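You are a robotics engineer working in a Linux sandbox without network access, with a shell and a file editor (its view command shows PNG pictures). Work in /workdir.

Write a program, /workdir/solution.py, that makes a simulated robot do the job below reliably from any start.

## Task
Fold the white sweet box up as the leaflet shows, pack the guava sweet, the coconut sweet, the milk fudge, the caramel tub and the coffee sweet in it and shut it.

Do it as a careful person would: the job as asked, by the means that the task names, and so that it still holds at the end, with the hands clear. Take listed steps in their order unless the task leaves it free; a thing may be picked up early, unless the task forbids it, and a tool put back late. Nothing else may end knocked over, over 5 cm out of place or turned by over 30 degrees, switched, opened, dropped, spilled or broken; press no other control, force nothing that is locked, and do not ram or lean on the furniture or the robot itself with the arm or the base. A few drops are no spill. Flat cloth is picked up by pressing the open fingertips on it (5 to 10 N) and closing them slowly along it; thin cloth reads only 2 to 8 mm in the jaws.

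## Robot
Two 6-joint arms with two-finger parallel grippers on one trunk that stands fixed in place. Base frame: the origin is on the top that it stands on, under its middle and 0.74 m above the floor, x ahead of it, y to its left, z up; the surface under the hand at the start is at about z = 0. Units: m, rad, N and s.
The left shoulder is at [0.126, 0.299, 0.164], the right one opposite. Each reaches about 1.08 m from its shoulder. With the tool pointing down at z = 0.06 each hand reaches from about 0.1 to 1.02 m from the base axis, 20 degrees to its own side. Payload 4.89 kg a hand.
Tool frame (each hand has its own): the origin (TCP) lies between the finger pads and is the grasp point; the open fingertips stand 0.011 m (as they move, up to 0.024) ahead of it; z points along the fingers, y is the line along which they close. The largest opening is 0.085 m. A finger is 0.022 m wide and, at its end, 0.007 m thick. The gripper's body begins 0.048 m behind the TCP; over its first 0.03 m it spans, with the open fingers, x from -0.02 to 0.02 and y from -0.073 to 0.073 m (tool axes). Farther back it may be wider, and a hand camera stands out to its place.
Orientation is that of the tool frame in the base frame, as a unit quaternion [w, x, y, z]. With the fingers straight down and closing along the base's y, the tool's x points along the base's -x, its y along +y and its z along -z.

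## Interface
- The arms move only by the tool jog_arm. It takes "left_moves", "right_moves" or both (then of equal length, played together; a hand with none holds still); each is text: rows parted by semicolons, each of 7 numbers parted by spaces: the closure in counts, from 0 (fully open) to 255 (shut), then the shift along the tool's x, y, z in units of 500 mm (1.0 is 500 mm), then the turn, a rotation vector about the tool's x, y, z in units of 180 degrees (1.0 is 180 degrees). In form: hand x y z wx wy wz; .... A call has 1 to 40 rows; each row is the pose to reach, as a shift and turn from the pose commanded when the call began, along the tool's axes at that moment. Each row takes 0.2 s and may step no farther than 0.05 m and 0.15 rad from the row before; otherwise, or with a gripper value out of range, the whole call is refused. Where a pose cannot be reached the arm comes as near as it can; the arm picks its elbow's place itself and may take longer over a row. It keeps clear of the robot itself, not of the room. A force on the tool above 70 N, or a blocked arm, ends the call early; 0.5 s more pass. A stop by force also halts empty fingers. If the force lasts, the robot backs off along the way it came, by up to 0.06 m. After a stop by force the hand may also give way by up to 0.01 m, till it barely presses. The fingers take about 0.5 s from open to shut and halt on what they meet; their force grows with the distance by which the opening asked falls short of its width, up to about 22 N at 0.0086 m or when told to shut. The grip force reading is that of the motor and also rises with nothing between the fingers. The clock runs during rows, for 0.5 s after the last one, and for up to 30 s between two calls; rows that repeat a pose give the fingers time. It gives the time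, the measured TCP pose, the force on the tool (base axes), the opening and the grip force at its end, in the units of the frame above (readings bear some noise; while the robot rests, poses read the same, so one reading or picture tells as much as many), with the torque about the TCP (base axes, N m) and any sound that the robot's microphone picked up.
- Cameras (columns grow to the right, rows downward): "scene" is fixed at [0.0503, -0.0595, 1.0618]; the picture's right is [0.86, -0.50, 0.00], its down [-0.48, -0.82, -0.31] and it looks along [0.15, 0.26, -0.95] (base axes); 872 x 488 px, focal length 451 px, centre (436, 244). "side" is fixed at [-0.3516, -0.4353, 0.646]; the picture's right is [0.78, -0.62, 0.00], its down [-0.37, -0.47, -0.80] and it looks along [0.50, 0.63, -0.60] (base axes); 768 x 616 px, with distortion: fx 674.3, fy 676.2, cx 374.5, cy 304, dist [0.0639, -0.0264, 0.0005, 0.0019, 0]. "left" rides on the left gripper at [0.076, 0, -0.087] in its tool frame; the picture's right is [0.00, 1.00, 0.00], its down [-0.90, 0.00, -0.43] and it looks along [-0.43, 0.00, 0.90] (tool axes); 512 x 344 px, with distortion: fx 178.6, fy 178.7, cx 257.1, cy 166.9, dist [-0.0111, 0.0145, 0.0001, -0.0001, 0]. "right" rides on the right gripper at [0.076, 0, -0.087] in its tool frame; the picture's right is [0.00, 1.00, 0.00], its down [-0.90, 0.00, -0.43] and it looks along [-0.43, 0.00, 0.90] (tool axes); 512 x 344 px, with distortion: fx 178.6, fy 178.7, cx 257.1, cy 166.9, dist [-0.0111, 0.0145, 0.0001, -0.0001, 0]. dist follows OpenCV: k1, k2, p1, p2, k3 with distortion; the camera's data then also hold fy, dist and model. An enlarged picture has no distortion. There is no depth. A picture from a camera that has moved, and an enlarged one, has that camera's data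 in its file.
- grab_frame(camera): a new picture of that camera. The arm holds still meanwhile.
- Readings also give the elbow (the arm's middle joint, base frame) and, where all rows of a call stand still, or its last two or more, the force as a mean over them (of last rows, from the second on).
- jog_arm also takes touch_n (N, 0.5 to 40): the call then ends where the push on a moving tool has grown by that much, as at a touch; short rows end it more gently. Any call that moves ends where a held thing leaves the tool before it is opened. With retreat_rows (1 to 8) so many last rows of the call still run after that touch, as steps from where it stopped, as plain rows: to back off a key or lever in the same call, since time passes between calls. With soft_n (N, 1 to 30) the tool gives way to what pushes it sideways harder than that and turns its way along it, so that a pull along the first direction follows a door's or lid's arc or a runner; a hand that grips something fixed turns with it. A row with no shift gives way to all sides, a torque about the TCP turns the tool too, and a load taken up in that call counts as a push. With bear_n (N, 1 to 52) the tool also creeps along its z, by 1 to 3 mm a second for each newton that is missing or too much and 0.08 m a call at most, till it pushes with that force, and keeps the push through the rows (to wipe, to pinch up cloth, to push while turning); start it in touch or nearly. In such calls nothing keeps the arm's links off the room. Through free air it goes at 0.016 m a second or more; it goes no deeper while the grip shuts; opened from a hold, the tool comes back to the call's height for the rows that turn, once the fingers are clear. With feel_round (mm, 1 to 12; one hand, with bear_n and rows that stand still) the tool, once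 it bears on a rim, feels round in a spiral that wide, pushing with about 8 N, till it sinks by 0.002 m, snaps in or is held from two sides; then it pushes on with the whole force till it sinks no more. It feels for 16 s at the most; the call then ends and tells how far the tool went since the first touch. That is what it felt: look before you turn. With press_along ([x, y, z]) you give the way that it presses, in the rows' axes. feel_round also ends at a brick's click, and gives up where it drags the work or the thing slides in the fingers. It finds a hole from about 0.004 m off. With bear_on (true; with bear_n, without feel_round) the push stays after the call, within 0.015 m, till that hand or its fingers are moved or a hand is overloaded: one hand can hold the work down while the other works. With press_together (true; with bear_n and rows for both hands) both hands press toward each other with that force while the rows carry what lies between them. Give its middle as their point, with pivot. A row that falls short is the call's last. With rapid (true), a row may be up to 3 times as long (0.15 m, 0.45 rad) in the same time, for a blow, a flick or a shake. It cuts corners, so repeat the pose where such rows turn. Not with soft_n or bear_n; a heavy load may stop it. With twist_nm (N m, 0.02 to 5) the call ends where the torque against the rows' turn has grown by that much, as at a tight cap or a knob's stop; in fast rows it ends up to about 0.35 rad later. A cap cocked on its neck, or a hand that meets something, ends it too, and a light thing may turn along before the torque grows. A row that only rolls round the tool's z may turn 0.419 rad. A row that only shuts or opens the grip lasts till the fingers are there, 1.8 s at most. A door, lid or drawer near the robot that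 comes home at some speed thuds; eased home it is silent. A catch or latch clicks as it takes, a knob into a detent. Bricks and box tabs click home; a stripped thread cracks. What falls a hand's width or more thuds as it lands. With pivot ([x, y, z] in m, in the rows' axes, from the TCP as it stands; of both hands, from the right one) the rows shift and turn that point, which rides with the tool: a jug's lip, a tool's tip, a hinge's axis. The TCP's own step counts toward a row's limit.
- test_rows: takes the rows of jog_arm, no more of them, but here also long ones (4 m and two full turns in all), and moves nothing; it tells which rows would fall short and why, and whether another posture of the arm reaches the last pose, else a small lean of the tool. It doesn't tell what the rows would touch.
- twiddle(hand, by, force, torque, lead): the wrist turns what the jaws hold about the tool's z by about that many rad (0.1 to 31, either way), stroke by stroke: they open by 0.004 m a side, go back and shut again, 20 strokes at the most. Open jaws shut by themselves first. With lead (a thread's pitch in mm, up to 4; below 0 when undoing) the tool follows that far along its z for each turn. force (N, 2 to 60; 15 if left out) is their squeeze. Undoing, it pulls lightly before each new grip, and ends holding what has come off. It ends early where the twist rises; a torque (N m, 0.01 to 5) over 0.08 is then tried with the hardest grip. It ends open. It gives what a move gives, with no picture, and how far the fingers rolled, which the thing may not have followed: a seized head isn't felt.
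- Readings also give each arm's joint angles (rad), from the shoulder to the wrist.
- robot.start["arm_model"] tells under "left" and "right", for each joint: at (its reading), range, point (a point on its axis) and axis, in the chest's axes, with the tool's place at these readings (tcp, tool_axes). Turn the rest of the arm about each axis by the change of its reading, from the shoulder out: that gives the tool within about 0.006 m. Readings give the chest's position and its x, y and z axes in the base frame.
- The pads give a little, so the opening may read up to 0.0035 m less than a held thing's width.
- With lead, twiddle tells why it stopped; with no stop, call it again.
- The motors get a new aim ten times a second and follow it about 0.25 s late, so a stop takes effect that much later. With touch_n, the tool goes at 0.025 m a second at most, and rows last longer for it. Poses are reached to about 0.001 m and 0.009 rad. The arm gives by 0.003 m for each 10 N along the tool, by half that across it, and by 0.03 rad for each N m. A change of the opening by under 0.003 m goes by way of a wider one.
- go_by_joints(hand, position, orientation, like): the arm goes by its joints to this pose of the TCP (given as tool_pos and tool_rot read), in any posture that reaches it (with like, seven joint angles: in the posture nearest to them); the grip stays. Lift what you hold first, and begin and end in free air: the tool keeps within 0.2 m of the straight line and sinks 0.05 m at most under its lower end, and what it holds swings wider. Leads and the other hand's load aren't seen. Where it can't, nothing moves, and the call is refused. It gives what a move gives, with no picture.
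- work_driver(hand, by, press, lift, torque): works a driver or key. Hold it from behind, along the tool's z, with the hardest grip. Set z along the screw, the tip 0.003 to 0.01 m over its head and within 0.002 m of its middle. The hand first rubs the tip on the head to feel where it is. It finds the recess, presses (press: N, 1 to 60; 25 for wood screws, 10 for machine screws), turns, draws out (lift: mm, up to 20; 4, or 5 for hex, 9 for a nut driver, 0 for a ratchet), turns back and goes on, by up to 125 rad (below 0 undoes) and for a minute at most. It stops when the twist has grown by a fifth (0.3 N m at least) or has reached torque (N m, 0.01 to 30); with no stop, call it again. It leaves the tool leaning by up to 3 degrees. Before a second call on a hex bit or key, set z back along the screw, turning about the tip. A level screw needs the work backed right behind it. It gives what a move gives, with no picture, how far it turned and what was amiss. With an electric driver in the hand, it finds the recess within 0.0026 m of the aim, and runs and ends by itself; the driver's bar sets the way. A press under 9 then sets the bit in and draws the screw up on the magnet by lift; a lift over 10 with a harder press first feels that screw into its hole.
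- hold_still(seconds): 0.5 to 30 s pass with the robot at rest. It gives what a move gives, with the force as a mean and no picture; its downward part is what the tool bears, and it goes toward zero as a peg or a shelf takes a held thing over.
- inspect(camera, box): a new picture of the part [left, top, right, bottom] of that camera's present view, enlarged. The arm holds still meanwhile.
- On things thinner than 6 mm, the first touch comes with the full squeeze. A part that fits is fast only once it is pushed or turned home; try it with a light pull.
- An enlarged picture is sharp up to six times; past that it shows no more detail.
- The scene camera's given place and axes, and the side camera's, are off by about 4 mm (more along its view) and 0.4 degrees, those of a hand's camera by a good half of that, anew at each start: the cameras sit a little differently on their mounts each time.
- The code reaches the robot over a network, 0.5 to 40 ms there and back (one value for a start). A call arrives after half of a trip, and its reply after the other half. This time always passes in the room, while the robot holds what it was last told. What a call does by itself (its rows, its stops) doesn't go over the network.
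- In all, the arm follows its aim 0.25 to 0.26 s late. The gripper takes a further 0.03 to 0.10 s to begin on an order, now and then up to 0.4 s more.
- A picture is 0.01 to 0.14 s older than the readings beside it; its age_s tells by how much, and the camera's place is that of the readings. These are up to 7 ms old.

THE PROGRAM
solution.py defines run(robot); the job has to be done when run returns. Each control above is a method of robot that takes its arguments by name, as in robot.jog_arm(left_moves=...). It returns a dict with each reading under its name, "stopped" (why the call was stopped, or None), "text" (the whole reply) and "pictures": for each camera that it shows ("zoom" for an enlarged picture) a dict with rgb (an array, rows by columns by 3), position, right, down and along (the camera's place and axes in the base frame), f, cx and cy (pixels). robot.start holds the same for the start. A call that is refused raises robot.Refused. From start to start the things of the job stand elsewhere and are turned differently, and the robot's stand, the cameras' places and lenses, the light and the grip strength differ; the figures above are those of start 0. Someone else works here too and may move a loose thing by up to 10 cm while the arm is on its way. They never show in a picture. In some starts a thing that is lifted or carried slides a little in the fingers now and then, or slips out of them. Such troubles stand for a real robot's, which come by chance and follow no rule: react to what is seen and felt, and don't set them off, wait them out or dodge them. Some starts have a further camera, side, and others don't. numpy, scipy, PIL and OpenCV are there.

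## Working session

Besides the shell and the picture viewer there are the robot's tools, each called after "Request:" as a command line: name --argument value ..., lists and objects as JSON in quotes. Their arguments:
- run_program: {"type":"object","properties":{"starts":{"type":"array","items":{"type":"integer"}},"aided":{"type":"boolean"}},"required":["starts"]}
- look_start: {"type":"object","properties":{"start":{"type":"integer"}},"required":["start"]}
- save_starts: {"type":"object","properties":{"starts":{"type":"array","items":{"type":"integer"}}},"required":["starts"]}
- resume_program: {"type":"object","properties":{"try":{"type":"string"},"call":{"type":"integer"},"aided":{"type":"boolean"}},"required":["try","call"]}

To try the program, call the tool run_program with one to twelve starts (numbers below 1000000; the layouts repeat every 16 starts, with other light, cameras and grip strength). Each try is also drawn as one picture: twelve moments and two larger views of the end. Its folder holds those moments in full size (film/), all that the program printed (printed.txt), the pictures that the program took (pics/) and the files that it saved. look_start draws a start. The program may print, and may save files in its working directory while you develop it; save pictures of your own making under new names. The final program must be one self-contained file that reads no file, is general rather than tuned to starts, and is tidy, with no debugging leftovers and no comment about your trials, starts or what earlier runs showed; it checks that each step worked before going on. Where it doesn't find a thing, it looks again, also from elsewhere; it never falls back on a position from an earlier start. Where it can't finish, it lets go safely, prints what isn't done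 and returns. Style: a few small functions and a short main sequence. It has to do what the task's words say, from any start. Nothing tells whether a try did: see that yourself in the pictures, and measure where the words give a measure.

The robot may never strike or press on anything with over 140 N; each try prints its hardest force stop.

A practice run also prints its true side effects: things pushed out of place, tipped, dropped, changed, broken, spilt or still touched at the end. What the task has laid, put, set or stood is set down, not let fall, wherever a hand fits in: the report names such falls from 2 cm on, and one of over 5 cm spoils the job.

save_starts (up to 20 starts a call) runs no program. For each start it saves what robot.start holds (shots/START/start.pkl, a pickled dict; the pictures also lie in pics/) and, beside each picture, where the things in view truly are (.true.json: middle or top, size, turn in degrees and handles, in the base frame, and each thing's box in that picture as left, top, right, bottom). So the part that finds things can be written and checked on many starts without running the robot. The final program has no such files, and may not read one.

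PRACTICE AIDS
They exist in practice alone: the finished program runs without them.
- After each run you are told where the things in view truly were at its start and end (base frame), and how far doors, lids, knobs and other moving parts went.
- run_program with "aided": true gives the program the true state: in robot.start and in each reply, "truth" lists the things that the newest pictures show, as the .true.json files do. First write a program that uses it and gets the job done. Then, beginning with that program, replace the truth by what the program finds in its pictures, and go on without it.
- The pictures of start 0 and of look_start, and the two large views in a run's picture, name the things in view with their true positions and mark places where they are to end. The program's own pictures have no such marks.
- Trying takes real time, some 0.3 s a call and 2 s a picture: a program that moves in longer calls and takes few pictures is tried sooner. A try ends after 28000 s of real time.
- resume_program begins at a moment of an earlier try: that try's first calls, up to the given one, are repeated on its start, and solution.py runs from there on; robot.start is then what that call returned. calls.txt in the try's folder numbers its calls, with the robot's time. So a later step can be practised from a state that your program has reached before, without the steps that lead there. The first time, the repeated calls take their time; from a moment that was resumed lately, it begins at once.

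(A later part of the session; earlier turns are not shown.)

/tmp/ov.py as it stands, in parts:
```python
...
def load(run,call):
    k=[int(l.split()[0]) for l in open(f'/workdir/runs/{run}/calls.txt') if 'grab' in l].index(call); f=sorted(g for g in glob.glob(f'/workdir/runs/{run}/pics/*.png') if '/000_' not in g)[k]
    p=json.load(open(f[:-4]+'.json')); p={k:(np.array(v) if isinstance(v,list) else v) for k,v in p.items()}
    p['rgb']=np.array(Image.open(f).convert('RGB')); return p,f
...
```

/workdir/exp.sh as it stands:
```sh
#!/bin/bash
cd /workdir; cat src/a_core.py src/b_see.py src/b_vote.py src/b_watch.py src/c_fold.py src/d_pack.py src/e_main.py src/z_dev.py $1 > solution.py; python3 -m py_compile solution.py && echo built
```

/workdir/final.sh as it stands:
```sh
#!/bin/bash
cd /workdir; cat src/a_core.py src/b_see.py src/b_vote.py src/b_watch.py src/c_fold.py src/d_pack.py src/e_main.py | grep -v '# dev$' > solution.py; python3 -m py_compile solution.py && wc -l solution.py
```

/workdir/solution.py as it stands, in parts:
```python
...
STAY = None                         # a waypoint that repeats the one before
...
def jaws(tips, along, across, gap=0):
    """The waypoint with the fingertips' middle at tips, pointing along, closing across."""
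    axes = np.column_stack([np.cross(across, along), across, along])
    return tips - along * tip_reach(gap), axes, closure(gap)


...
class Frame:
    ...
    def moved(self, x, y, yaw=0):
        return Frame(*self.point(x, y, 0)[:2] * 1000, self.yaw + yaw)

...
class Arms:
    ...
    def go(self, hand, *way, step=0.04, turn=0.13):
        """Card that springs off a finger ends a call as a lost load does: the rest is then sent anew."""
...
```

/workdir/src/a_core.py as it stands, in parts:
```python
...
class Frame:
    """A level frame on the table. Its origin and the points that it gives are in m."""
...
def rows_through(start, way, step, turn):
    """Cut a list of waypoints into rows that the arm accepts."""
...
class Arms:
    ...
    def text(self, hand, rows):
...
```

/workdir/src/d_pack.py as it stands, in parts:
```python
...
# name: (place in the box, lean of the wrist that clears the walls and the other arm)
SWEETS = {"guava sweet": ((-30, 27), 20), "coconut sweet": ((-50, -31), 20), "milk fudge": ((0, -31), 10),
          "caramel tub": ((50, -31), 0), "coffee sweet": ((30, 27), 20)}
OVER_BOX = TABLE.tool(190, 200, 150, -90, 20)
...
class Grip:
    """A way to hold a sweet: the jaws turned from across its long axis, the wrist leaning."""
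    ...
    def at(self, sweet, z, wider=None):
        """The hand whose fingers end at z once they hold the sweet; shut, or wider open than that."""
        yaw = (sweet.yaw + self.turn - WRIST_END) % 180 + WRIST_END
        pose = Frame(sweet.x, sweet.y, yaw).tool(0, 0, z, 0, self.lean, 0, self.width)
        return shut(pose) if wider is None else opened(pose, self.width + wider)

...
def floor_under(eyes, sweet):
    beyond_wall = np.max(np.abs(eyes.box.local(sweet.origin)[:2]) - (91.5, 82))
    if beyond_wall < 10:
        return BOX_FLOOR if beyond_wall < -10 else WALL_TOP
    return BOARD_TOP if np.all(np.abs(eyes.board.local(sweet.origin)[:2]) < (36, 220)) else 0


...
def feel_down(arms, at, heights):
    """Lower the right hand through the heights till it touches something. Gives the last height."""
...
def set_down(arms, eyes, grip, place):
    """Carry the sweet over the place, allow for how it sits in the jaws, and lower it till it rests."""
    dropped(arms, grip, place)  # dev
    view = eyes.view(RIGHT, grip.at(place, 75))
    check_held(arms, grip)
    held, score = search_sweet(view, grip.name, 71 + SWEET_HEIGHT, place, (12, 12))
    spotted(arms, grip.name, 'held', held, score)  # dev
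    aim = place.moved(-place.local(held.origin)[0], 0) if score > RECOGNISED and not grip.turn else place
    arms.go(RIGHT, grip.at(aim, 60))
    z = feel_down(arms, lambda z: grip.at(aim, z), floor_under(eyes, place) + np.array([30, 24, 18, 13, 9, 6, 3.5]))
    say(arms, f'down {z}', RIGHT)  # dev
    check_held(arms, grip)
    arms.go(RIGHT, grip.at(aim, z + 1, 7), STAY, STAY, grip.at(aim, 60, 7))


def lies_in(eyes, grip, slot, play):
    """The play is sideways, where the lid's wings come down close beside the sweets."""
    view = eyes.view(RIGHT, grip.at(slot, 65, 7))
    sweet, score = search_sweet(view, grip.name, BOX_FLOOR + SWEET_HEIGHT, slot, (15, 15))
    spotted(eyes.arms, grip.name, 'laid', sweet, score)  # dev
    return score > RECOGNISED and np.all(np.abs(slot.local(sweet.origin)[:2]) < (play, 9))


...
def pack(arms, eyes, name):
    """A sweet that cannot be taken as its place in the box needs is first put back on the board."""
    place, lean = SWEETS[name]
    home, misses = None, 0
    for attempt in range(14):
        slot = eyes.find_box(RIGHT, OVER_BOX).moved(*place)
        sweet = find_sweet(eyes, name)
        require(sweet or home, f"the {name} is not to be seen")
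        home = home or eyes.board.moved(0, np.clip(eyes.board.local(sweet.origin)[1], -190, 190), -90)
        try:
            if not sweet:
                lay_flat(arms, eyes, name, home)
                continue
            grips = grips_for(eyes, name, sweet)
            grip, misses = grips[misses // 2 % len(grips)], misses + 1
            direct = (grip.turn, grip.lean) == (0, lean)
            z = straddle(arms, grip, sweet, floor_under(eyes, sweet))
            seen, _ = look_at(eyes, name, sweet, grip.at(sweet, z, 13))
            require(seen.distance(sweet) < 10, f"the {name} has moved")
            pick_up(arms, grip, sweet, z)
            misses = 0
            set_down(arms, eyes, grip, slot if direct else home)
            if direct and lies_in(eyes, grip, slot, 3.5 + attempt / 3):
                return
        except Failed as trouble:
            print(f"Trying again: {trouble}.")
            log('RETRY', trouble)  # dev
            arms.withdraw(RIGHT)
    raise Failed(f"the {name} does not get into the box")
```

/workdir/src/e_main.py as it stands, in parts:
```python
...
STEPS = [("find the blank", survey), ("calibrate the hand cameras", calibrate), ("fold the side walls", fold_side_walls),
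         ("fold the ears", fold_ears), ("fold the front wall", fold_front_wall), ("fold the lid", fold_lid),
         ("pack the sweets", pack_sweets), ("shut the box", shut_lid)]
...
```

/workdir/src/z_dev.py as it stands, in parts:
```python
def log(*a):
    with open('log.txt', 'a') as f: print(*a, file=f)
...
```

Request:
resume_program --try "085_start332" --call 203 --aided true

```text
start 332: the program ran to its end; ended at 769 s after 314 calls; force stops 0; side effects: none; picture: runs/086_start332/film.png
truly, at the start (base frame, m): white sweet box middle [0.085, 0.176, 0.002], turned -179.0 degrees; guava sweet middle [0.299, 0.297, 0.018], turned -86.0 degrees; white sweet box inside top [0.085, 0.175, 0.003], turned -179.0 degrees; coconut sweet middle [0.299, 0.207, 0.018], turned -90.0 degrees; milk fudge middle [0.298, 0.117, 0.018], turned -96.0 degrees; caramel tub middle [0.298, 0.027, 0.018], turned -90.0 degrees; coffee sweet middle [0.298, -0.063, 0.018], turned -87.0 degrees; sweet box leaflet middle [0.513, 0.045, 0.133], turned -73.0 degrees; sweets board middle [0.298, 0.117, 0.005], turned -90.0 degrees; white sweet box left back ear middle [0.203, 0.07, 0.002], turned to 0.0 degrees (shut 90.0, open 0.0); yellow face cloth middle [0.356, 0.613, 0.02], its own corners [[0.258, 0.627, 0.003], [0.335, 0.555, 0.003], [0.529, 0.632, 0.003], [0.325, 0.723, 0.005]], 34% lying open; white sweet box left lid wing middle [0.195, -0.037, 0.002], turned to 0.0 degrees (shut 90.0, open 0.0); white sweet box left side middle [0.202, 0.178, 0.002], turned to 0.0 degrees (shut 90.0, open 0.0); white sweet box left front ear middle [0.2, 0.288, 0.002], turned to -0.0 degrees (shut 90.0, open 0.0); white sweet box back wall middle [0.087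, 0.068, 0.002], turned to -0.0 degrees (shut 90.0, open 0.0); white sweet box lid middle [0.089, -0.036, 0.002], turned to 0.0 degrees (shut 90.0, open 0.0)
truly, at the end (base frame, m): white sweet box middle [0.082, 0.196, 0.002], turned 90.0 degrees; guava sweet middle [0.116, 0.224, 0.012], turned -92.0 degrees; white sweet box inside top [0.08, 0.196, 0.003], turned 90.0 degrees; coconut sweet middle [0.049, 0.242, 0.012], turned -90.0 degrees; milk fudge middle [0.056, 0.197, 0.02], turned -85.0 degrees; caramel tub middle [0.047, 0.15, 0.019], turned -90.0 degrees; coffee sweet middle [0.108, 0.165, 0.012], turned -90.0 degrees; white sweet box wall top middle [0.163, 0.196, 0.051], turned to 89.5 degrees (shut 90.0, open 0.0); white sweet box left side middle [0.082, 0.105, 0.026], turned to 90.2 degrees (shut 90.0, open 0.0); white sweet box left front ear middle [0.163, 0.134, 0.026], turned to 89.6 degrees (shut 90.0, open 0.0); white sweet box inner wall middle [0.159, 0.196, 0.026], turned to 89.6 degrees (shut 90.0, open 0.0); white sweet box front wall middle [0.166, 0.196, 0.026], turned to 89.4 degrees (shut 90.0, open 0.0); white sweet box left back ear middle [0.002, 0.132, 0.026], turned to 91.1 degrees (shut 90.0, open 0.0); white sweet box right side middle [0.082, 0.287, 0.026], turned to 90.3 degrees (shut 90.0, open 0.0); white sweet box back wall middle [-0.023, 0.196, 0.015], turned to 33.0 degrees (shut 90.0, open 0.0); white sweet box right back ear middle [0.0, 0.26, 0.026], turned to 87.7 degrees (shut 90.0, open 0.0)
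truly, parts that move: white sweet box left back ear turns from 90 (shut) to 0 (open) degrees: 0 at the start, -78.9 to 172 on the way, 91.1 at the end; white sweet box left lid wing turns from 90 (shut) to 0 (open) degrees: 0 at the start, 0 to 172 on the way, 102.2 at the end; white sweet box left side turns from 90 (shut) to 0 (open) degrees: 0 at the start, 0 to 161.3 on the way, 90.2 at the end; white sweet box left front ear turns from 90 (shut) to 0 (open) degrees: -0 at the start, -78.9 to 172 on the way, 89.6 at the end; white sweet box back wall turns from 90 (shut) to 0 (open) degrees: -0 at the start, -0.4 to 83.3 on the way, 33 at the end; white sweet box lid turns from 90 (shut) to 0 (open) degrees: 0 at the start, -1.6 to 7.8 on the way, 7.6 at the end; white sweet box lid flap turns from 90 (shut) to 0 (open) degrees: 0 at the start, -40.2 to 98.8 on the way, 55.2 at the end; white sweet box front wall turns from 90 (shut) to 0 (open) degrees: -0 at the start, -0 to 90.6 on the way, 89.4 at the end
The box is folded, packed and shut.
```

```bash
cd /workdir; grep -E "laid|down|held|RETRY" runs/086_start332/log.txt | sed 's/||.*//' | cut -c1-130; echo; grep -h " down " runs/08[45]*/log.txt runs/06[49]*/log.txt | awk '{print $3}' | sort -n | uniq -c
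```

```text
[465.1] spot guav held [103,226,-92] s1.39 err [-1.3,0.5] z0.08 t0
[473.0] down 6.5 r: p=[104,219,32] F=[-0.3,0.7,0.0] w=36.2 
[475.7] spot guav laid [105,226,-88] s1.67 err [-0.7,0.8] z0.012 t0
[501.0] spot coco held [49,241,-90] s1.37 err [-1.4,1.7] z0.079 t0
[508.9] down 6.5 r: p=[49,234,30] F=[0.0,-0.4,1.8] w=47.4 
[512.0] spot coco laid [48,242,-90] s1.79 err [-0.7,0.7] z0.012 t0
[538.3] spot milk held [48,197,-88] s1.56 err [-1.2,0.6] z0.079 t0
[542.5] down 21.0 r: p=[50,191,47] F=[0.7,-0.3,7.0] w=43.9 
[544.8] spot milk laid [48,193,-88] s1.18 err [-1.6,-0.7] z0.02 t23
[570.2] spot cara held [49,152,-90] s1.67 err [-1.1,0.4] z0.08 t0
[574.4] down 21.0 r: p=[50,152,44] F=[0.8,-2.2,5.8] w=47.8 
[576.7] spot cara laid [49,145,-90] s1.02 err [-1.1,-7.3] z0.02 t23
[609.3] spot cara held [295,26,-90] s1.18 err [-1.5,-3.3] z0.089 t23
[617.2] down 12.5 r: p=[300,33,37] F=[0.3,0.0,0.0] w=48.6 
[646.6] spot cara held [49,154,-90] s1.68 err [-1.3,1.8] z0.079 t0
[650.8] down 21.0 r: p=[50,150,44] F=[0.6,-1.9,4.2] w=47.5 
[653.0] spot cara laid [49,144,-90] s1.06 err [-1.0,-6.2] z0.019 t22
[685.9] spot cara held [296,28,-90] s1.18 err [-1.2,-2.3] z0.088 t21
[693.8] down 12.5 r: p=[299,34,38] F=[-0.5,-0.8,1.7] w=47.9 
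[723.7] spot cara held [49,153,-90] s1.69 err [-1.4,0.0] z0.08 t0
[727.9] down 21.0 r: p=[50,152,44] F=[-1.4,-1.5,4.9] w=47.6 
[730.1] spot cara laid [47,149,-90] s1.01 err [-2.1,-1.6] z0.019 t22
[758.3] spot coff held [105,167,-92] s1.28 err [-2.2,1.1] z0.077 t0
[766.2] down 6.5 r: p=[108,158,34] F=[0.7,-0.1,4.2] w=34.1 
[769.4] spot coff laid [106,166,-88] s1.65 err [-1.8,0.7] z0.012 t0

     76 6.5
      3 9.0
      3 12.5
      1 16.0
```

```bash
cd /workdir; python3 - <<'E'
def rep(f,a,b):
    s=open(f).read(); assert s.count(a)==1,(f,a); open(f,'w').write(s.replace(a,b))
f='src/d_pack.py'
rep(f,'((-50, -31), 20)','((-48.5, -31), 20)')
rep(f,'((50, -31), 0)','((48.5, -31), 0)')
rep(f,'''    """Carry the sweet over the place, allow for how it sits in the jaws, and lower it till it rests."""
''','''    """Lower the sweet clear of its neighbour till it rests, and draw it to its place.

    Allows for how it sits in the jaws. Gives the height of the fingers over the floor there.
    """
''')
rep(f,'''    arms.go(RIGHT, grip.at(aim, 60))
    z = feel_down(arms, lambda z: grip.at(aim, z), floor_under(eyes, place) + np.array([30, 24, 18, 13, 9, 6, 3.5]))
''','''    clear, floor = aim.moved(6, 0), floor_under(eyes, place)
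    arms.go(RIGHT, grip.at(clear, 60))
    z = feel_down(arms, lambda z: grip.at(clear, z), floor + np.array([30, 24, 18, 13, 9, 6, 3.5]))
''')
rep(f,'''    arms.go(RIGHT, grip.at(aim, z + 1, 7), STAY, STAY, grip.at(aim, 60, 7))
''','''    arms.go(RIGHT, grip.at(clear, z + 1), grip.at(aim, z + 1), STAY, STAY, grip.at(aim, z + 1, 7), STAY, STAY, grip.at(aim, 60, 7))
    return z - floor
''')
rep(f,'''            set_down(arms, eyes, grip, slot if direct else home)
            if direct and lies_in(''','''            height = set_down(arms, eyes, grip, slot if direct else home)
            if direct and height < 12 + attempt and lies_in(''')
E
./final.sh; cp solution.py old/final_c.py; grep -n -E "dev|log\(|say\(|truth" solution.py
```

```text
1354 solution.py
274:    logs = np.log(picture["rgb"][::3, ::3].reshape(-1, 3) + 8.0)
294:        self.red, self.green, self.blue = cv2.split(np.float32(np.log(cv2.GaussianBlur(rgb, (0, 0), 0.6) + 8) - cast))
```

Request:
run_program --starts '[400,401,402,409,410]'

```text
start 400: the program ran to its end; ended at 515 s after 285 calls; force stops 0; side effects: coconut sweet is still touched; picture: runs/087_start400/film.png
truly, at the start (base frame, m): white sweet box middle [0.09, 0.171, 0.002], turned 170.0 degrees; guava sweet middle [0.292, -0.143, 0.018], turned 91.0 degrees; white sweet box inside top [0.09, 0.169, 0.003], turned 170.0 degrees; coconut sweet middle [0.297, -0.053, 0.018], turned 87.0 degrees; milk fudge middle [0.301, 0.037, 0.018], turned 81.0 degrees; caramel tub middle [0.306, 0.127, 0.018], turned 87.0 degrees; coffee sweet middle [0.311, 0.217, 0.018], turned 90.0 degrees; sweet box leaflet middle [0.523, 0.116, 0.133], turned -101.0 degrees; sweets board middle [0.301, 0.037, 0.005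], turned 87.0 degrees; yellow face cloth middle [0.356, 0.613, 0.02], its own corners [[0.258, 0.627, 0.003], [0.335, 0.555, 0.003], [0.529, 0.632, 0.003], [0.325, 0.723, 0.005]], 34% lying open; white sweet box left back ear middle [0.186, 0.045, 0.002], turned to 0.0 degrees (shut 90.0, open 0.0); white sweet box left lid wing middle [0.158, -0.059, 0.002], turned to 0.0 degrees (shut 90.0, open 0.0); white sweet box left side middle [0.204, 0.152, 0.002], turned to 0.0 degrees (shut 90.0, open 0.0); white sweet box left front ear middle [0.223, 0.26, 0.002], turned to -0.0 degrees (shut 90.0, open 0.0); red sock middle [0.344, -0.353, 0.008], its own corners (two of the hem, then the upper outer ends) [[0.203, -0.321, 0.012], [0.339, -0.419, 0.008], [0.496, -0.341, 0.011], [0.468, -0.292, 0.016]], the middle of its top edge [0.316, -0.349, 0.006], 100% lying open; red sock middle [0.344, -0.349, 0.002], its own corners (two of the hem, then the upper outer ends) [[0.202, -0.317, 0.004], [0.339, -0.416, 0.002], [0.497, -0.338, 0.003], [0.467, -0.286, 0.006]], the middle of its top edge [0.316, -0.345, 0.001], 100% lying open
truly, at the end (base frame, m): white sweet box middle [0.081, 0.196, 0.002], turned 90.0 degrees; guava sweet middle [0.105, 0.225, 0.012], turned 90.0 degrees; white sweet box inside top [0.079, 0.196, 0.003], turned 90.0 degrees; coconut sweet middle [0.048, 0.238, 0.018], turned 87.0 degrees; milk fudge middle [0.301, 0.037, 0.018], turned 81.0 degrees; caramel tub middle [0.306, 0.127, 0.018], turned 87.0 degrees; coffee sweet middle [0.311, 0.217, 0.018], turned 90.0 degrees; white sweet box right back ear middle [0.001, 0.26, 0.026], turned to 91.9 degrees (shut 90.0, open 0.0); white sweet box right side middle [0.081, 0.287, 0.026], turned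 to 90.2 degrees (shut 90.0, open 0.0); white sweet box back wall middle [-0.023, 0.196, 0.015], turned to 33.9 degrees (shut 90.0, open 0.0); white sweet box left back ear middle [0.001, 0.133, 0.025], turned to 91.4 degrees (shut 90.0, open 0.0); white sweet box inner wall middle [0.158, 0.196, 0.027], turned to 91.8 degrees (shut 90.0, open 0.0); white sweet box right front ear middle [0.162, 0.258, 0.026], turned to 89.6 degrees (shut 90.0, open 0.0); white sweet box wall top middle [0.162, 0.196, 0.051], turned to 87.3 degrees (shut 90.0, open 0.0); white sweet box front wall middle [0.165, 0.196, 0.026], turned to 89.4 degrees (shut 90.0, open 0.0); white sweet box left side middle [0.081, 0.105, 0.026], turned to 91.5 degrees (shut 90.0, open 0.0)
truly, parts that move: white sweet box left back ear turns from 90 (shut) to 0 (open) degrees: 0 at the start, -78.9 to 172 on the way, 91.4 at the end; white sweet box left lid wing turns from 90 (shut) to 0 (open) degrees: 0 at the start, 0 to 172 on the way, 102.1 at the end; white sweet box left side turns from 90 (shut) to 0 (open) degrees: 0 at the start, 0 to 161.2 on the way, 91.5 at the end; white sweet box left front ear turns from 90 (shut) to 0 (open) degrees: -0 at the start, -78.8 to 172 on the way, 89.6 at the end; white sweet box lid flap turns from 90 (shut) to 0 (open) degrees: 0 at the start, -40 to 97.6 on the way, 54.5 at the end; white sweet box lid turns from 90 (shut) to 0 (open) degrees: 0 at the start, -1.7 to 9.7 on the way, 6.6 at the end; white sweet box front wall turns from 90 (shut) to 0 (open) degrees: -0 at the start, -0 to 90.6 on the way, 89.4 at the end; white sweet box wall top turns from 90 (shut) to 0 (open) degrees: -0 at the start, -0 to 97.7 on the way, 87.3 at the end
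Trying again: the right hand cannot reach its place.
The right hand is not clear: the right hand cannot reach its place.
Stopped: the right hand cannot reach its place. Not done: pack the sweets, shut the box.

start 401: the program ran to its end; ended at 503 s after 277 calls; force stops 0; side effects: coconut sweet is still touched; picture: runs/087_start401/film.png
truly, at the start (base frame, m): white sweet box middle [0.097, 0.189, 0.002], turned 177.0 degrees; guava sweet middle [0.315, 0.298, 0.018], turned -89.0 degrees; white sweet box inside top [0.097, 0.188, 0.003], turned 177.0 degrees; coconut sweet middle [0.311, 0.208, 0.018], turned -93.0 degrees; milk fudge middle [0.307, 0.118, 0.018], turned -99.0 degrees; caramel tub middle [0.302, 0.028, 0.018], turned -93.0 degrees; coffee sweet middle [0.298, -0.062, 0.018], turned -90.0 degrees; sweet box leaflet middle [0.509, 0.083, 0.133], turned -88.0 degrees; yellow face cloth middle [0.356, 0.613, 0.02], its own corners [[0.258, 0.627, 0.003], [0.335, 0.555, 0.003], [0.529, 0.632, 0.003], [0.325, 0.723, 0.005]], 34% lying open; sweets board middle [0.307, 0.118, 0.005], turned -93.0 degrees; white sweet box left back ear middle [0.208, 0.076, 0.002], turned to 0.0 degrees (shut 90.0, open 0.0); white sweet box left lid wing middle [0.193, -0.031, 0.002], turned to 0.0 degrees (shut 90.0, open 0.0); white sweet box left side middle [0.213, 0.184, 0.002], turned to 0.0 degrees (shut 90.0, open 0.0)
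truly, at the end (base frame, m): white sweet box middle [0.079, 0.193, 0.002], turned 90.0 degrees; guava sweet middle [0.104, 0.222, 0.012], turned -90.0 degrees; white sweet box inside top [0.077, 0.193, 0.003], turned 90.0 degrees; coconut sweet middle [0.048, 0.235, 0.028], turned -92.0 degrees; milk fudge middle [0.307, 0.118, 0.018], turned -99.0 degrees; caramel tub middle [0.302, 0.028, 0.018], turned -93.0 degrees; coffee sweet middle [0.298, -0.062, 0.018], turned -90.0 degrees; white sweet box right back ear middle [-0.001, 0.257, 0.026], turned to 91.5 degrees (shut 90.0, open 0.0); white sweet box right side middle [0.079, 0.284, 0.026], turned to 90.1 degrees (shut 90.0, open 0.0); white sweet box back wall middle [-0.025, 0.193, 0.016], turned to 37.2 degrees (shut 90.0, open 0.0); white sweet box left back ear middle [-0.001, 0.129, 0.026], turned to 91.8 degrees (shut 90.0, open 0.0); white sweet box inner wall middle [0.156, 0.193, 0.027], turned to 92.1 degrees (shut 90.0, open 0.0); white sweet box right front ear middle [0.159, 0.255, 0.026], turned to 89.6 degrees (shut 90.0, open 0.0); white sweet box wall top middle [0.16, 0.193, 0.051], turned to 87.0 degrees (shut 90.0, open 0.0); white sweet box front wall middle [0.163, 0.193, 0.026], turned to 89.4 degrees (shut 90.0, open 0.0); white sweet box left side middle [0.079, 0.102, 0.026], turned to 90.1 degrees (shut 90.0, open 0.0)
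truly, parts that move: white sweet box left back ear turns from 90 (shut) to 0 (open) degrees: 0 at the start, -78.9 to 172 on the way, 91.8 at the end; white sweet box left lid wing turns from 90 (shut) to 0 (open) degrees: 0 at the start, -0.4 to 172 on the way, 102.2 at the end; white sweet box left side turns from 90 (shut) to 0 (open) degrees: 0 at the start, 0 to 161.2 on the way, 90.1 at the end; white sweet box lid flap turns from 90 (shut) to 0 (open) degrees: 0 at the start, -37.4 to 99.3 on the way, 55.5 at the end; white sweet box lid turns from 90 (shut) to 0 (open) degrees: 0 at the start, -1.7 to 7.3 on the way, 2.5 at the end; white sweet box left front ear turns from 90 (shut) to 0 (open) degrees: -0 at the start, -78.9 to 172 on the way, 89.6 at the end; white sweet box front wall turns from 90 (shut) to 0 (open) degrees: -0 at the start, -0 to 90.6 on the way, 89.4 at the end; white sweet box back wall turns from 90 (shut) to 0 (open) degrees: -0 at the start, -0.2 to 90.6 on the way, 37.2 at the end
Trying again: the right hand cannot reach its place.
The right hand is not clear: the right hand cannot reach its place.
Stopped: the right hand cannot reach its place. Not done: pack the sweets, shut the box.

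start 402: the program ran to its end; ended at 667 s after 410 calls; force stops 0; side effects: none; picture: runs/087_start402/film.png
truly, at the start (base frame, m): white sweet box middle [0.011, 0.196, 0.002], turned 162.0 degrees; guava sweet middle [0.248, 0.346, 0.018], turned -84.0 degrees; white sweet box inside top [0.011, 0.194, 0.003], turned 162.0 degrees; coconut sweet middle [0.251, 0.256, 0.018], turned -88.0 degrees; milk fudge middle [0.254, 0.166, 0.018], turned -94.0 degrees; caramel tub middle [0.257, 0.076, 0.018], turned -88.0 degrees; coffee sweet middle [0.259, -0.014, 0.018], turned -85.0 degrees; sweet box leaflet middle [0.437, 0.12, 0.133], turned -93.0 degrees; yellow face cloth middle [0.306, 0.663, 0.02], its own corners [[0.208, 0.677, 0.003], [0.285, 0.605, 0.003], [0.479, 0.682, 0.003], [0.275, 0.773, 0.005]], 34% lying open; sweets board middle [0.254, 0.166, 0.005], turned -88.0 degrees; white sweet box left front ear middle [0.156, 0.264, 0.002], turned to -0.0 degrees (shut 90.0, open 0.0)
truly, at the end (base frame, m): white sweet box middle [0.085, 0.194, 0.002], turned 90.0 degrees; guava sweet middle [0.115, 0.223, 0.012], turned -92.0 degrees; white sweet box inside top [0.083, 0.194, 0.003], turned 90.0 degrees; coconut sweet middle [0.054, 0.241, 0.012], turned -87.0 degrees; milk fudge middle [0.054, 0.195, 0.012], turned -90.0 degrees; caramel tub middle [0.049, 0.149, 0.012], turned -84.0 degrees; coffee sweet middle [0.112, 0.165, 0.012], turned -90.0 degrees; white sweet box wall top middle [0.166, 0.195, 0.051], turned to 87.8 degrees (shut 90.0, open 0.0); white sweet box lid flap middle [0.158, 0.195, 0.03], turned to 87.1 degrees (shut 90.0, open 0.0); white sweet box front wall middle [0.169, 0.195, 0.026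], turned to 89.4 degrees (shut 90.0, open 0.0); white sweet box inner wall middle [0.162, 0.195, 0.027], turned to 91.4 degrees (shut 90.0, open 0.0); white sweet box back wall middle [0.0, 0.193, 0.026], turned to 87.5 degrees (shut 90.0, open 0.0); white sweet box right front ear middle [0.165, 0.256, 0.025], turned to 89.6 degrees (shut 90.0, open 0.0); white sweet box left front ear middle [0.166, 0.132, 0.026], turned to 89.6 degrees (shut 90.0, open 0.0); white sweet box right back ear middle [0.003, 0.257, 0.025], turned to 89.5 degrees (shut 90.0, open 0.0); white sweet box lid middle [0.078, 0.194, 0.05], turned to 92.5 degrees (shut 90.0, open 0.0)
truly, parts that move: white sweet box left front ear turns from 90 (shut) to 0 (open) degrees: -0 at the start, -78.9 to 172 on the way, 89.6 at the end; white sweet box left lid wing turns from 90 (shut) to 0 (open) degrees: 0 at the start, 0 to 172 on the way, 101.7 at the end; white sweet box left back ear turns from 90 (shut) to 0 (open) degrees: 0 at the start, -78.9 to 172 on the way, 89.4 at the end; white sweet box left side turns from 90 (shut) to 0 (open) degrees: 0 at the start, 0 to 161.2 on the way, 90.1 at the end; white sweet box front wall turns from 90 (shut) to 0 (open) degrees: -0 at the start, -0 to 90.7 on the way, 89.4 at the end; white sweet box wall top turns from 90 (shut) to 0 (open) degrees: -0 at the start, -0 to 97.8 on the way, 87.8 at the end; white sweet box inner wall turns from 90 (shut) to 0 (open) degrees: -0 at the start, -0 to 108.9 on the way, 91.4 at the end; white sweet box back wall turns from 90 (shut) to 0 (open) degrees: -0 at the start, -0.2 to 90.6 on the way, 87.5 at the end
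The box is folded, packed and shut.

start 409: the program ran to its end; ended at 540 s after 289 calls; force stops 0; side effects: coconut sweet is still touched; picture: runs/087_start409/film.png
truly, at the start (base frame, m): white sweet box middle [0.047, -0.157, 0.002], turned 180.0 degrees; guava sweet middle [0.281, 0.044, 0.018], turned -88.0 degrees; white sweet box inside top [0.047, -0.158, 0.003], turned 180.0 degrees; coconut sweet middle [0.278, -0.046, 0.018], turned -92.0 degrees; milk fudge middle [0.275, -0.136, 0.018], turned -98.0 degrees; caramel tub middle [0.271, -0.226, 0.018], turned -92.0 degrees; coffee sweet middle [0.268, -0.316, 0.018], turned -89.0 degrees; sweet box leaflet middle [0.44, -0.147, 0.133], turned -89.0 degrees; red sock middle [0.295, -0.603, 0.008], its own corners (two of the hem, then the upper outer ends) [[0.153, -0.571, 0.012], [0.289, -0.669, 0.008], [0.446, -0.591, 0.011], [0.418, -0.542, 0.016]], the middle of its top edge [0.266, -0.599, 0.006], 100% lying open; red sock middle [0.295, -0.599, 0.002], its own corners (two of the hem, then the upper outer ends) [[0.152, -0.567, 0.004], [0.289, -0.666, 0.002], [0.447, -0.588, 0.003], [0.417, -0.536, 0.006]], the middle of its top edge [0.266, -0.595, 0.001], 100% lying open; sweets board middle [0.275, -0.136, 0.005], turned -92.0 degrees
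truly, at the end (base frame, m): white sweet box middle [0.078, -0.195, 0.002], turned 90.0 degrees; guava sweet middle [0.103, -0.225, 0.012], turned -90.0 degrees; white sweet box inside top [0.076, -0.195, 0.003], turned 90.0 degrees; coconut sweet middle [0.044, -0.237, 0.028], turned -92.0 degrees; milk fudge middle [0.275, -0.136, 0.018], turned -98.0 degrees; caramel tub middle [0.271, -0.226, 0.018], turned -92.0 degrees; coffee sweet middle [0.268, -0.316, 0.018], turned -89.0 degrees; white sweet box left back ear middle [-0.002, -0.259, 0.026], turned to 90.9 degrees (shut 90.0, open 0.0); white sweet box left side middle [0.078, -0.287, 0.026], turned to 90.2 degrees (shut 90.0, open 0.0); white sweet box back wall middle [-0.026, -0.195, 0.016], turned to 35.4 degrees (shut 90.0, open 0.0); white sweet box right back ear middle [-0.001, -0.131, 0.026], turned to 92.6 degrees (shut 90.0, open 0.0); white sweet box inner wall middle [0.155, -0.196, 0.027], turned to 90.8 degrees (shut 90.0, open 0.0); white sweet box left front ear middle [0.159, -0.258, 0.026], turned to 89.6 degrees (shut 90.0, open 0.0); white sweet box wall top middle [0.159, -0.196, 0.051], turned to 88.4 degrees (shut 90.0, open 0.0); white sweet box front wall middle [0.162, -0.196, 0.026], turned to 89.4 degrees (shut 90.0, open 0.0); white sweet box right side middle [0.078, -0.104, 0.026], turned to 90.2 degrees (shut 90.0, open 0.0)
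truly, parts that move: white sweet box left front ear turns from 90 (shut) to 0 (open) degrees: -0 at the start, -78.8 to 172 on the way, 89.6 at the end; white sweet box inner wall turns from 90 (shut) to 0 (open) degrees: 0 at the start, 0 to 108.4 on the way, 90.8 at the end; white sweet box wall top turns from 90 (shut) to 0 (open) degrees: -0 at the start, -0 to 97.6 on the way, 88.4 at the end; white sweet box left side turns from 90 (shut) to 0 (open) degrees: 0 at the start, 0 to 161.5 on the way, 90.2 at the end; white sweet box left back ear turns from 90 (shut) to 0 (open) degrees: 0 at the start, -78.9 to 172 on the way, 90.9 at the end; white sweet box left lid wing turns from 90 (shut) to 0 (open) degrees: 0 at the start, 0 to 172 on the way, 102.1 at the end; white sweet box back wall turns from 90 (shut) to 0 (open) degrees: -0 at the start, -0.3 to 90.5 on the way, 35.4 at the end; white sweet box front wall turns from 90 (shut) to 0 (open) degrees: -0 at the start, -0 to 90.6 on the way, 89.4 at the end
Trying again: the left hand cannot reach its place.
The left hand is not clear: the left hand cannot reach its place.
Stopped: the left hand cannot reach its place. Not done: pack the sweets, shut the box.

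start 410: the program ran to its end; ended at 694 s after 424 calls; force stops 0; side effects: none; picture: runs/087_start410/film.png
truly, at the start (base frame, m): white sweet box middle [0.114, 0.175, 0.002], turned 179.0 degrees; guava sweet middle [0.315, 0.35, 0.018], turned -86.0 degrees; white sweet box inside top [0.114, 0.173, 0.003], turned 179.0 degrees; coconut sweet middle [0.315, 0.26, 0.018], turned -90.0 degrees; milk fudge middle [0.315, 0.17, 0.018], turned -96.0 degrees; caramel tub middle [0.315, 0.08, 0.018], turned -90.0 degrees; coffee sweet middle [0.315, -0.01, 0.018], turned -87.0 degrees; sweet box leaflet middle [0.511, 0.136, 0.133], turned -93.0 degrees; yellow face cloth middle [0.356, 0.663, 0.02], its own corners [[0.258, 0.677, 0.003], [0.335, 0.605, 0.003], [0.529, 0.682, 0.003], [0.325, 0.773, 0.005]], 34% lying open; sweets board middle [0.315, 0.17, 0.005], turned -90.0 degrees; white sweet box left back ear middle [0.228, 0.065, 0.002], turned to 0.0 degrees (shut 90.0, open 0.0); white sweet box left side middle [0.23, 0.173, 0.002], turned to 0.0 degrees (shut 90.0, open 0.0); white sweet box left lid wing middle [0.217, -0.042, 0.002], turned to 0.0 degrees (shut 90.0, open 0.0); white sweet box left front ear middle [0.231, 0.283, 0.002], turned to -0.0 degrees (shut 90.0, open 0.0); white sweet box back wall middle [0.112, 0.066, 0.002], turned to -0.0 degrees (shut 90.0, open 0.0)
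truly, at the end (base frame, m): white sweet box middle [0.088, 0.194, 0.002], turned 90.0 degrees; guava sweet middle [0.116, 0.223, 0.012], turned -91.0 degrees; white sweet box inside top [0.086, 0.194, 0.003], turned 90.0 degrees; coconut sweet middle [0.056, 0.24, 0.012], turned -90.0 degrees; milk fudge middle [0.056, 0.194, 0.012], turned -90.0 degrees; caramel tub middle [0.054, 0.144, 0.012], turned -89.0 degrees; coffee sweet middle [0.114, 0.164, 0.012], turned -90.0 degrees; white sweet box wall top middle [0.169, 0.194, 0.051], turned to 85.7 degrees (shut 90.0, open 0.0); white sweet box lid flap middle [0.16, 0.194, 0.031], turned to 87.4 degrees (shut 90.0, open 0.0); white sweet box front wall middle [0.172, 0.194, 0.026], turned to 89.4 degrees (shut 90.0, open 0.0); white sweet box inner wall middle [0.165, 0.194, 0.027], turned to 93.4 degrees (shut 90.0, open 0.0); white sweet box right front ear middle [0.169, 0.256, 0.026], turned to 89.6 degrees (shut 90.0, open 0.0); white sweet box back wall middle [0.003, 0.194, 0.026], turned to 87.4 degrees (shut 90.0, open 0.0); white sweet box left front ear middle [0.168, 0.131, 0.026], turned to 89.6 degrees (shut 90.0, open 0.0); white sweet box lid middle [0.081, 0.194, 0.051], turned to 92.2 degrees (shut 90.0, open 0.0); white sweet box right back ear middle [0.007, 0.258, 0.026], turned to 89.4 degrees (shut 90.0, open 0.0)
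truly, parts that move: white sweet box left back ear turns from 90 (shut) to 0 (open) degrees: 0 at the start, -78.9 to 172 on the way, 89.4 at the end; white sweet box left side turns from 90 (shut) to 0 (open) degrees: 0 at the start, 0 to 161.3 on the way, 90.1 at the end; white sweet box left lid wing turns from 90 (shut) to 0 (open) degrees: 0 at the start, 0 to 172 on the way, 101.6 at the end; white sweet box left front ear turns from 90 (shut) to 0 (open) degrees: -0 at the start, -78.9 to 172 on the way, 89.6 at the end; white sweet box back wall turns from 90 (shut) to 0 (open) degrees: -0 at the start, -0.8 to 90.5 on the way, 87.4 at the end; white sweet box lid flap turns from 90 (shut) to 0 (open) degrees: 0 at the start, -38.9 to 104.9 on the way, 87.4 at the end; white sweet box lid turns from 90 (shut) to 0 (open) degrees: 0 at the start, -1.5 to 92.2 on the way, 92.2 at the end; white sweet box front wall turns from 90 (shut) to 0 (open) degrees: -0 at the start, -0 to 90.6 on the way, 89.4 at the end
The box is folded, packed and shut.
```

```bash
cd /workdir; cat > /tmp/x12.py <<'E'

def probe(arms, eyes):
    box = Frame(80, 195, -90)
    arms.go(RIGHT, OVER_BOX)
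    def test(grip, place):
        rows = rows_through(arms.aim[RIGHT], [grip.at(place, 60), grip.at(place, 6.5)], 0.06, 0.3)
        r = arms.robot.test_rows(right_moves=arms.text(RIGHT, rows))
        return r['text']
    seen = set()
    for name, (place, lean0) in SWEETS.items():
        for lean in sorted({lean0, 0, 10, 15, 20}):
            out = []
            for dx, dy in ((-6, 0), (0, 0), (6, 0), (12, 0), (20, 0), (30, 0), (6, -8), (6, -16), (6, 8)):
                t = test(Grip(name, 0, lean), box.moved(place[0] + dx, place[1] + dy))
                key = re.sub(r'[-\d.]+', '#', t)[:200]
                if key not in seen: seen.add(key); log('TEXT', t[:500])
                out.append(f"{dx},{dy}:{sorted(seen).index(key) if 0 else list(ORDER.setdefault(key, len(ORDER)) for _ in [0])[0]}")
            log(name, lean, ' '.join(out))
ORDER = {}
STEPS[6:] = [('probe', probe)]
E
./exp.sh /tmp/x12.py
```

```text
built
```

Request:
resume_program --try "085_start332" --call 203 --aided true

```text
start 332: the program ran to its end; ended at 422 s after 2 calls; force stops 0; side effects: none; picture: runs/088_start332/film.png
truly, at the start (base frame, m): white sweet box middle [0.085, 0.176, 0.002], turned -179.0 degrees; guava sweet middle [0.299, 0.297, 0.018], turned -86.0 degrees; white sweet box inside top [0.085, 0.175, 0.003], turned -179.0 degrees; coconut sweet middle [0.299, 0.207, 0.018], turned -90.0 degrees; milk fudge middle [0.298, 0.117, 0.018], turned -96.0 degrees; caramel tub middle [0.298, 0.027, 0.018], turned -90.0 degrees; coffee sweet middle [0.298, -0.063, 0.018], turned -87.0 degrees; sweet box leaflet middle [0.513, 0.045, 0.133], turned -73.0 degrees; sweets board middle [0.298, 0.117, 0.005], turned -90.0 degrees; white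 sweet box left back ear middle [0.203, 0.07, 0.002], turned to 0.0 degrees (shut 90.0, open 0.0); yellow face cloth middle [0.356, 0.613, 0.02], its own corners [[0.258, 0.627, 0.003], [0.335, 0.555, 0.003], [0.529, 0.632, 0.003], [0.325, 0.723, 0.005]], 34% lying open; white sweet box left lid wing middle [0.195, -0.037, 0.002], turned to 0.0 degrees (shut 90.0, open 0.0); white sweet box left side middle [0.202, 0.178, 0.002], turned to 0.0 degrees (shut 90.0, open 0.0); white sweet box left front ear middle [0.2, 0.288, 0.002], turned to -0.0 degrees (shut 90.0, open 0.0); white sweet box back wall middle [0.087, 0.068, 0.002], turned to -0.0 degrees (shut 90.0, open 0.0); white sweet box lid middle [0.089, -0.036, 0.002], turned to 0.0 degrees (shut 90.0, open 0.0)
truly, at the end (base frame, m): white sweet box middle [0.028, 0.213, 0.002], turned 87.0 degrees; guava sweet middle [0.299, 0.297, 0.018], turned -86.0 degrees; white sweet box inside top [0.026, 0.213, 0.003], turned 87.0 degrees; coconut sweet middle [0.299, 0.207, 0.018], turned -90.0 degrees; milk fudge middle [0.298, 0.117, 0.018], turned -96.0 degrees; caramel tub middle [0.298, 0.027, 0.018], turned -90.0 degrees; coffee sweet middle [0.298, -0.063, 0.018], turned -87.0 degrees; white sweet box wall top middle [0.109, 0.21, 0.051], turned to 90.2 degrees (shut 90.0, open 0.0); white sweet box lid flap middle [-0.213, 0.225, 0.153], turned to 55.3 degrees (shut 90.0, open 0.0); white sweet box front wall middle [0.112, 0.209, 0.026], turned to 89.4 degrees (shut 90.0, open 0.0); white sweet box inner wall middle [0.105, 0.21, 0.026], turned to 89.0 degrees (shut 90.0, open 0.0); white sweet box left side middle [0.023, 0.122, 0.026], turned to 90.2 degrees (shut 90.0, open 0.0); white sweet box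 right side middle [0.032, 0.305, 0.026], turned to 90.4 degrees (shut 90.0, open 0.0); white sweet box left lid wing middle [-0.151, 0.139, 0.097], turned to 102.2 degrees (shut 90.0, open 0.0); white sweet box lid middle [-0.157, 0.222, 0.081], turned to 8.2 degrees (shut 90.0, open 0.0); sweets board middle [0.298, 0.117, 0.005], turned -90.0 degrees
truly, parts that move: white sweet box left back ear turns from 90 (shut) to 0 (open) degrees: 0 at the start, 0 to 91.2 on the way, 91.2 at the end; white sweet box left lid wing turns from 90 (shut) to 0 (open) degrees: 0 at the start, 0 to 102.2 on the way, 102.2 at the end; white sweet box left side turns from 90 (shut) to 0 (open) degrees: 0 at the start, 0 to 90.2 on the way, 90.2 at the end; white sweet box left front ear turns from 90 (shut) to 0 (open) degrees: -0 at the start, -0 to -0 on the way, -0 at the end; white sweet box back wall turns from 90 (shut) to 0 (open) degrees: -0 at the start, -0 to 33.1 on the way, 33.1 at the end; white sweet box lid turns from 90 (shut) to 0 (open) degrees: 0 at the start, 0 to 8.2 on the way, 8.2 at the end; white sweet box wall top turns from 90 (shut) to 0 (open) degrees: 90.2 at the start, 90.2 to 90.2 on the way, 90.2 at the end; white sweet box inner wall turns from 90 (shut) to 0 (open) degrees: 89 at the start, 89 to 89 on the way, 89 at the end
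The right hand is not clear: the right hand cannot reach its place.
Stopped: the right hand cannot reach its place. Not done: probe.
```

```bash
cd /workdir; cat runs/088_start332/log.txt | cut -c1-520; cp old/final_c.py solution.py
```

```text
restored /workdir/runs/086_start332/states.txt 6
[417.5] STEP 6
   [419.9] ! right hand out of reach, approached as far as the arm can: row 9 (row 9: joint 6 at its end (1 is at the shoulder); short by 0.01 m and 0.087 rad)
FAILED the right hand cannot reach its place
[419.9] end l: p=[-302,200,272] F=[0.1,0.3,-0.5] w=0.1 || BOX [28,213,2] -93 t0; fw=89; iw=89; lbe=91; lf=55; ls=90; rbe=91; rs=90; wt=90
[419.9] end r: p=[142,202,142] F=[-0.2,0.0,-1.0] w=0.0 || BOX [28,213,2] -93 t0; fw=89; iw=89; lbe=91; lf=55; ls=90; rbe=91; rs=90; wt=90
   [421.6] ! right hand out of reach, approached as far as the arm can: row 6 (row 6: joint 6 at its end (1 is at the shoulder); short by 0.009 m and 0.017 rad)
```

```bash
cd /workdir; python3 - <<'E'
import pickle,glob,json,re,numpy as np
s=pickle.load(open(glob.glob('shots/*/start.pkl')[0],'rb'))
m=s['arm_model']['right']; J=m['joints'] if isinstance(m,dict) and 'joints' in m else m
try: print([j['range'] for j in J])
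except Exception as e: print(m)
for run in ('085_start332','085_start305','086_start332'):
    L=open(f'runs/{run}/log.txt').read().split('\n'); S=[json.loads(l) for l in open(f'runs/{run}/states.txt')]
    for l in L:
        if ' down ' in l:
            t=float(l[1:l.index(']')]); r=min(S,key=lambda r:abs(r.get('time',0)-t)); print(run,l[:45],r['right_joint angles'],r['right_elbow'])
E
sed -i 's/    arms.go(RIGHT, OVER_BOX)/    arms.go(RIGHT, LOOK[RIGHT], LOOK_BACK, OVER_BOX)/' /tmp/x12.py; ./exp.sh /tmp/x12.py
```

```text
{'at': [0.64315, 0.30683, 0.0, 1.43798, 1.74498, 1.57097, 0.64333], 'range': [[-2.96706, 2.96706], [-1.65806, 1.95477], [0.0, 0.0], [0.03491, 2.86234], [-1.15192, 4.76475], [-2.96706, 2.96706], [-3.05433, 3.05433]], 'point': [[0.06, -0.42, 0.0], [-0.0228, -0.3096, 0.0], [-0.0228, -0.3096, 0.0], [0.1585, -0.3374, 0.4052], [0.4675, -0.1059, 0.3373], [0.3913, -0.0042, 0.3373], [0.4713, 0.0557, 0.2373]], 'axis': [[0.0, 0.0, 1.0], [-0.5997, 0.8002, 0.0], [0.0, 0.0, 0.0], [-0.5997, 0.8002, 0.0], [0.5997, -0.8002, 0.0], [-0.8002, -0.5997, -0.0003], [0.0003, 0.0, -1.0]], 'slides': [False, False, False, False, False, False, False], 'tcp': [0.4714, 0.0557, 0.0953], 'tool_axes': [[-1.0, 0.0001, -0.0003], [0.0001, 1.0, 0.0], [0.0003, 0.0, -1.0]]}
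085_start332 [474.9] down 6.5 r: p=[104,219,31] F=[0.9,0.3 [1.25, 0.506, 0.0, 1.972, 2.81, 1.463, 2.834] [0.1195, -0.2221, 0.5357]
085_start332 [510.9] down 6.5 r: p=[48,241,30] F=[-0.1,0.0 [1.358, 0.545, 0.0, 1.911, 2.801, 1.501, 2.946] [0.0995, -0.2032, 0.5264]
085_start332 [548.0] down 6.5 r: p=[49,192,30] F=[0.4,-0.3 [1.354, 0.471, 0.0, 1.936, 2.578, 1.536, 2.93] [0.0955, -0.2305, 0.5416]
085_start332 [583.0] down 6.5 r: p=[49,144,28] F=[-0.4,0.2 [1.351, 0.424, 0.0, 1.946, 2.37, 1.573, 2.92] [0.0919, -0.2478, 0.551]
085_start332 [621.4] down 6.5 r: p=[106,157,33] F=[-0.5,-0 [1.206, 0.403, 0.0, 2.15, 2.878, 1.452, 2.796] [0.115, -0.2624, 0.5543]
085_start305 [463.5] down 6.5 r: p=[104,220,31] F=[0.5,0.8 [1.25, 0.508, 0.0, 1.972, 2.813, 1.463, 2.843] [0.1178, -0.2193, 0.5326]
085_start305 [498.8] down 6.5 r: p=[50,238,31] F=[-0.8,0.1 [1.354, 0.539, 0.0, 1.92, 2.798, 1.497, 2.941] [0.0997, -0.2072, 0.5294]
085_start305 [534.7] down 6.5 r: p=[50,192,30] F=[0.7,0.6, [1.354, 0.471, 0.0, 1.936, 2.576, 1.538, 2.934] [0.0949, -0.2292, 0.5425]
085_start305 [568.6] down 6.5 r: p=[50,138,29] F=[-0.2,0.8 [1.347, 0.412, 0.0, 1.965, 2.379, 1.573, 2.916] [0.0887, -0.2516, 0.5522]
085_start305 [605.1] down 6.5 r: p=[108,155,32] F=[0.4,-1. [1.201, 0.403, 0.0, 2.157, 2.887, 1.449, 2.791] [0.1149, -0.2621, 0.5536]
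086_start332 [473.0] down 6.5 r: p=[104,219,32] F=[-0.3,0. [1.248, 0.506, 0.0, 1.972, 2.808, 1.461, 2.833] [0.1176, -0.2216, 0.537]
086_start332 [508.9] down 6.5 r: p=[49,234,30] F=[0.0,-0.4 [1.353, 0.534, 0.0, 1.93, 2.801, 1.497, 2.939] [0.1005, -0.2045, 0.5279]
086_start332 [542.5] down 21.0 r: p=[50,191,47] F=[0.7,-0. [1.353, 0.438, 0.0, 1.93, 2.543, 1.536, 2.925] [0.0954, -0.2419, 0.5486]
086_start332 [574.4] down 21.0 r: p=[50,152,44] F=[0.8,-2. [1.353, 0.412, 0.0, 1.909, 2.32, 1.574, 2.923] [0.0884, -0.2538, 0.5544]
086_start332 [617.2] down 12.5 r: p=[300,33,37] F=[0.3,0.0 [0.852, 0.447, 0.0, 1.815, 1.916, 1.637, -0.178] [0.1767, -0.2748, 0.5454]
086_start332 [650.8] down 21.0 r: p=[50,150,44] F=[0.6,-1. [1.354, 0.41, 0.0, 1.913, 2.323, 1.574, 2.923] [0.0893, -0.2525, 0.5527]
086_start332 [693.8] down 12.5 r: p=[299,34,38] F=[-0.5,-0 [0.853, 0.449, 0.0, 1.81, 1.909, 1.637, -0.176] [0.1749, -0.274, 0.5499]
086_start332 [727.9] down 21.0 r: p=[50,152,44] F=[-1.4,-1 [1.353, 0.408, 0.0, 1.916, 2.328, 1.573, 2.922] [0.0935, -0.2549, 0.5532]
086_start332 [766.2] down 6.5 r: p=[108,158,34] F=[0.7,-0. [1.204, 0.403, 0.0, 2.149, 2.878, 1.45, 2.793] [0.1126, -0.2613, 0.5562]
built
```

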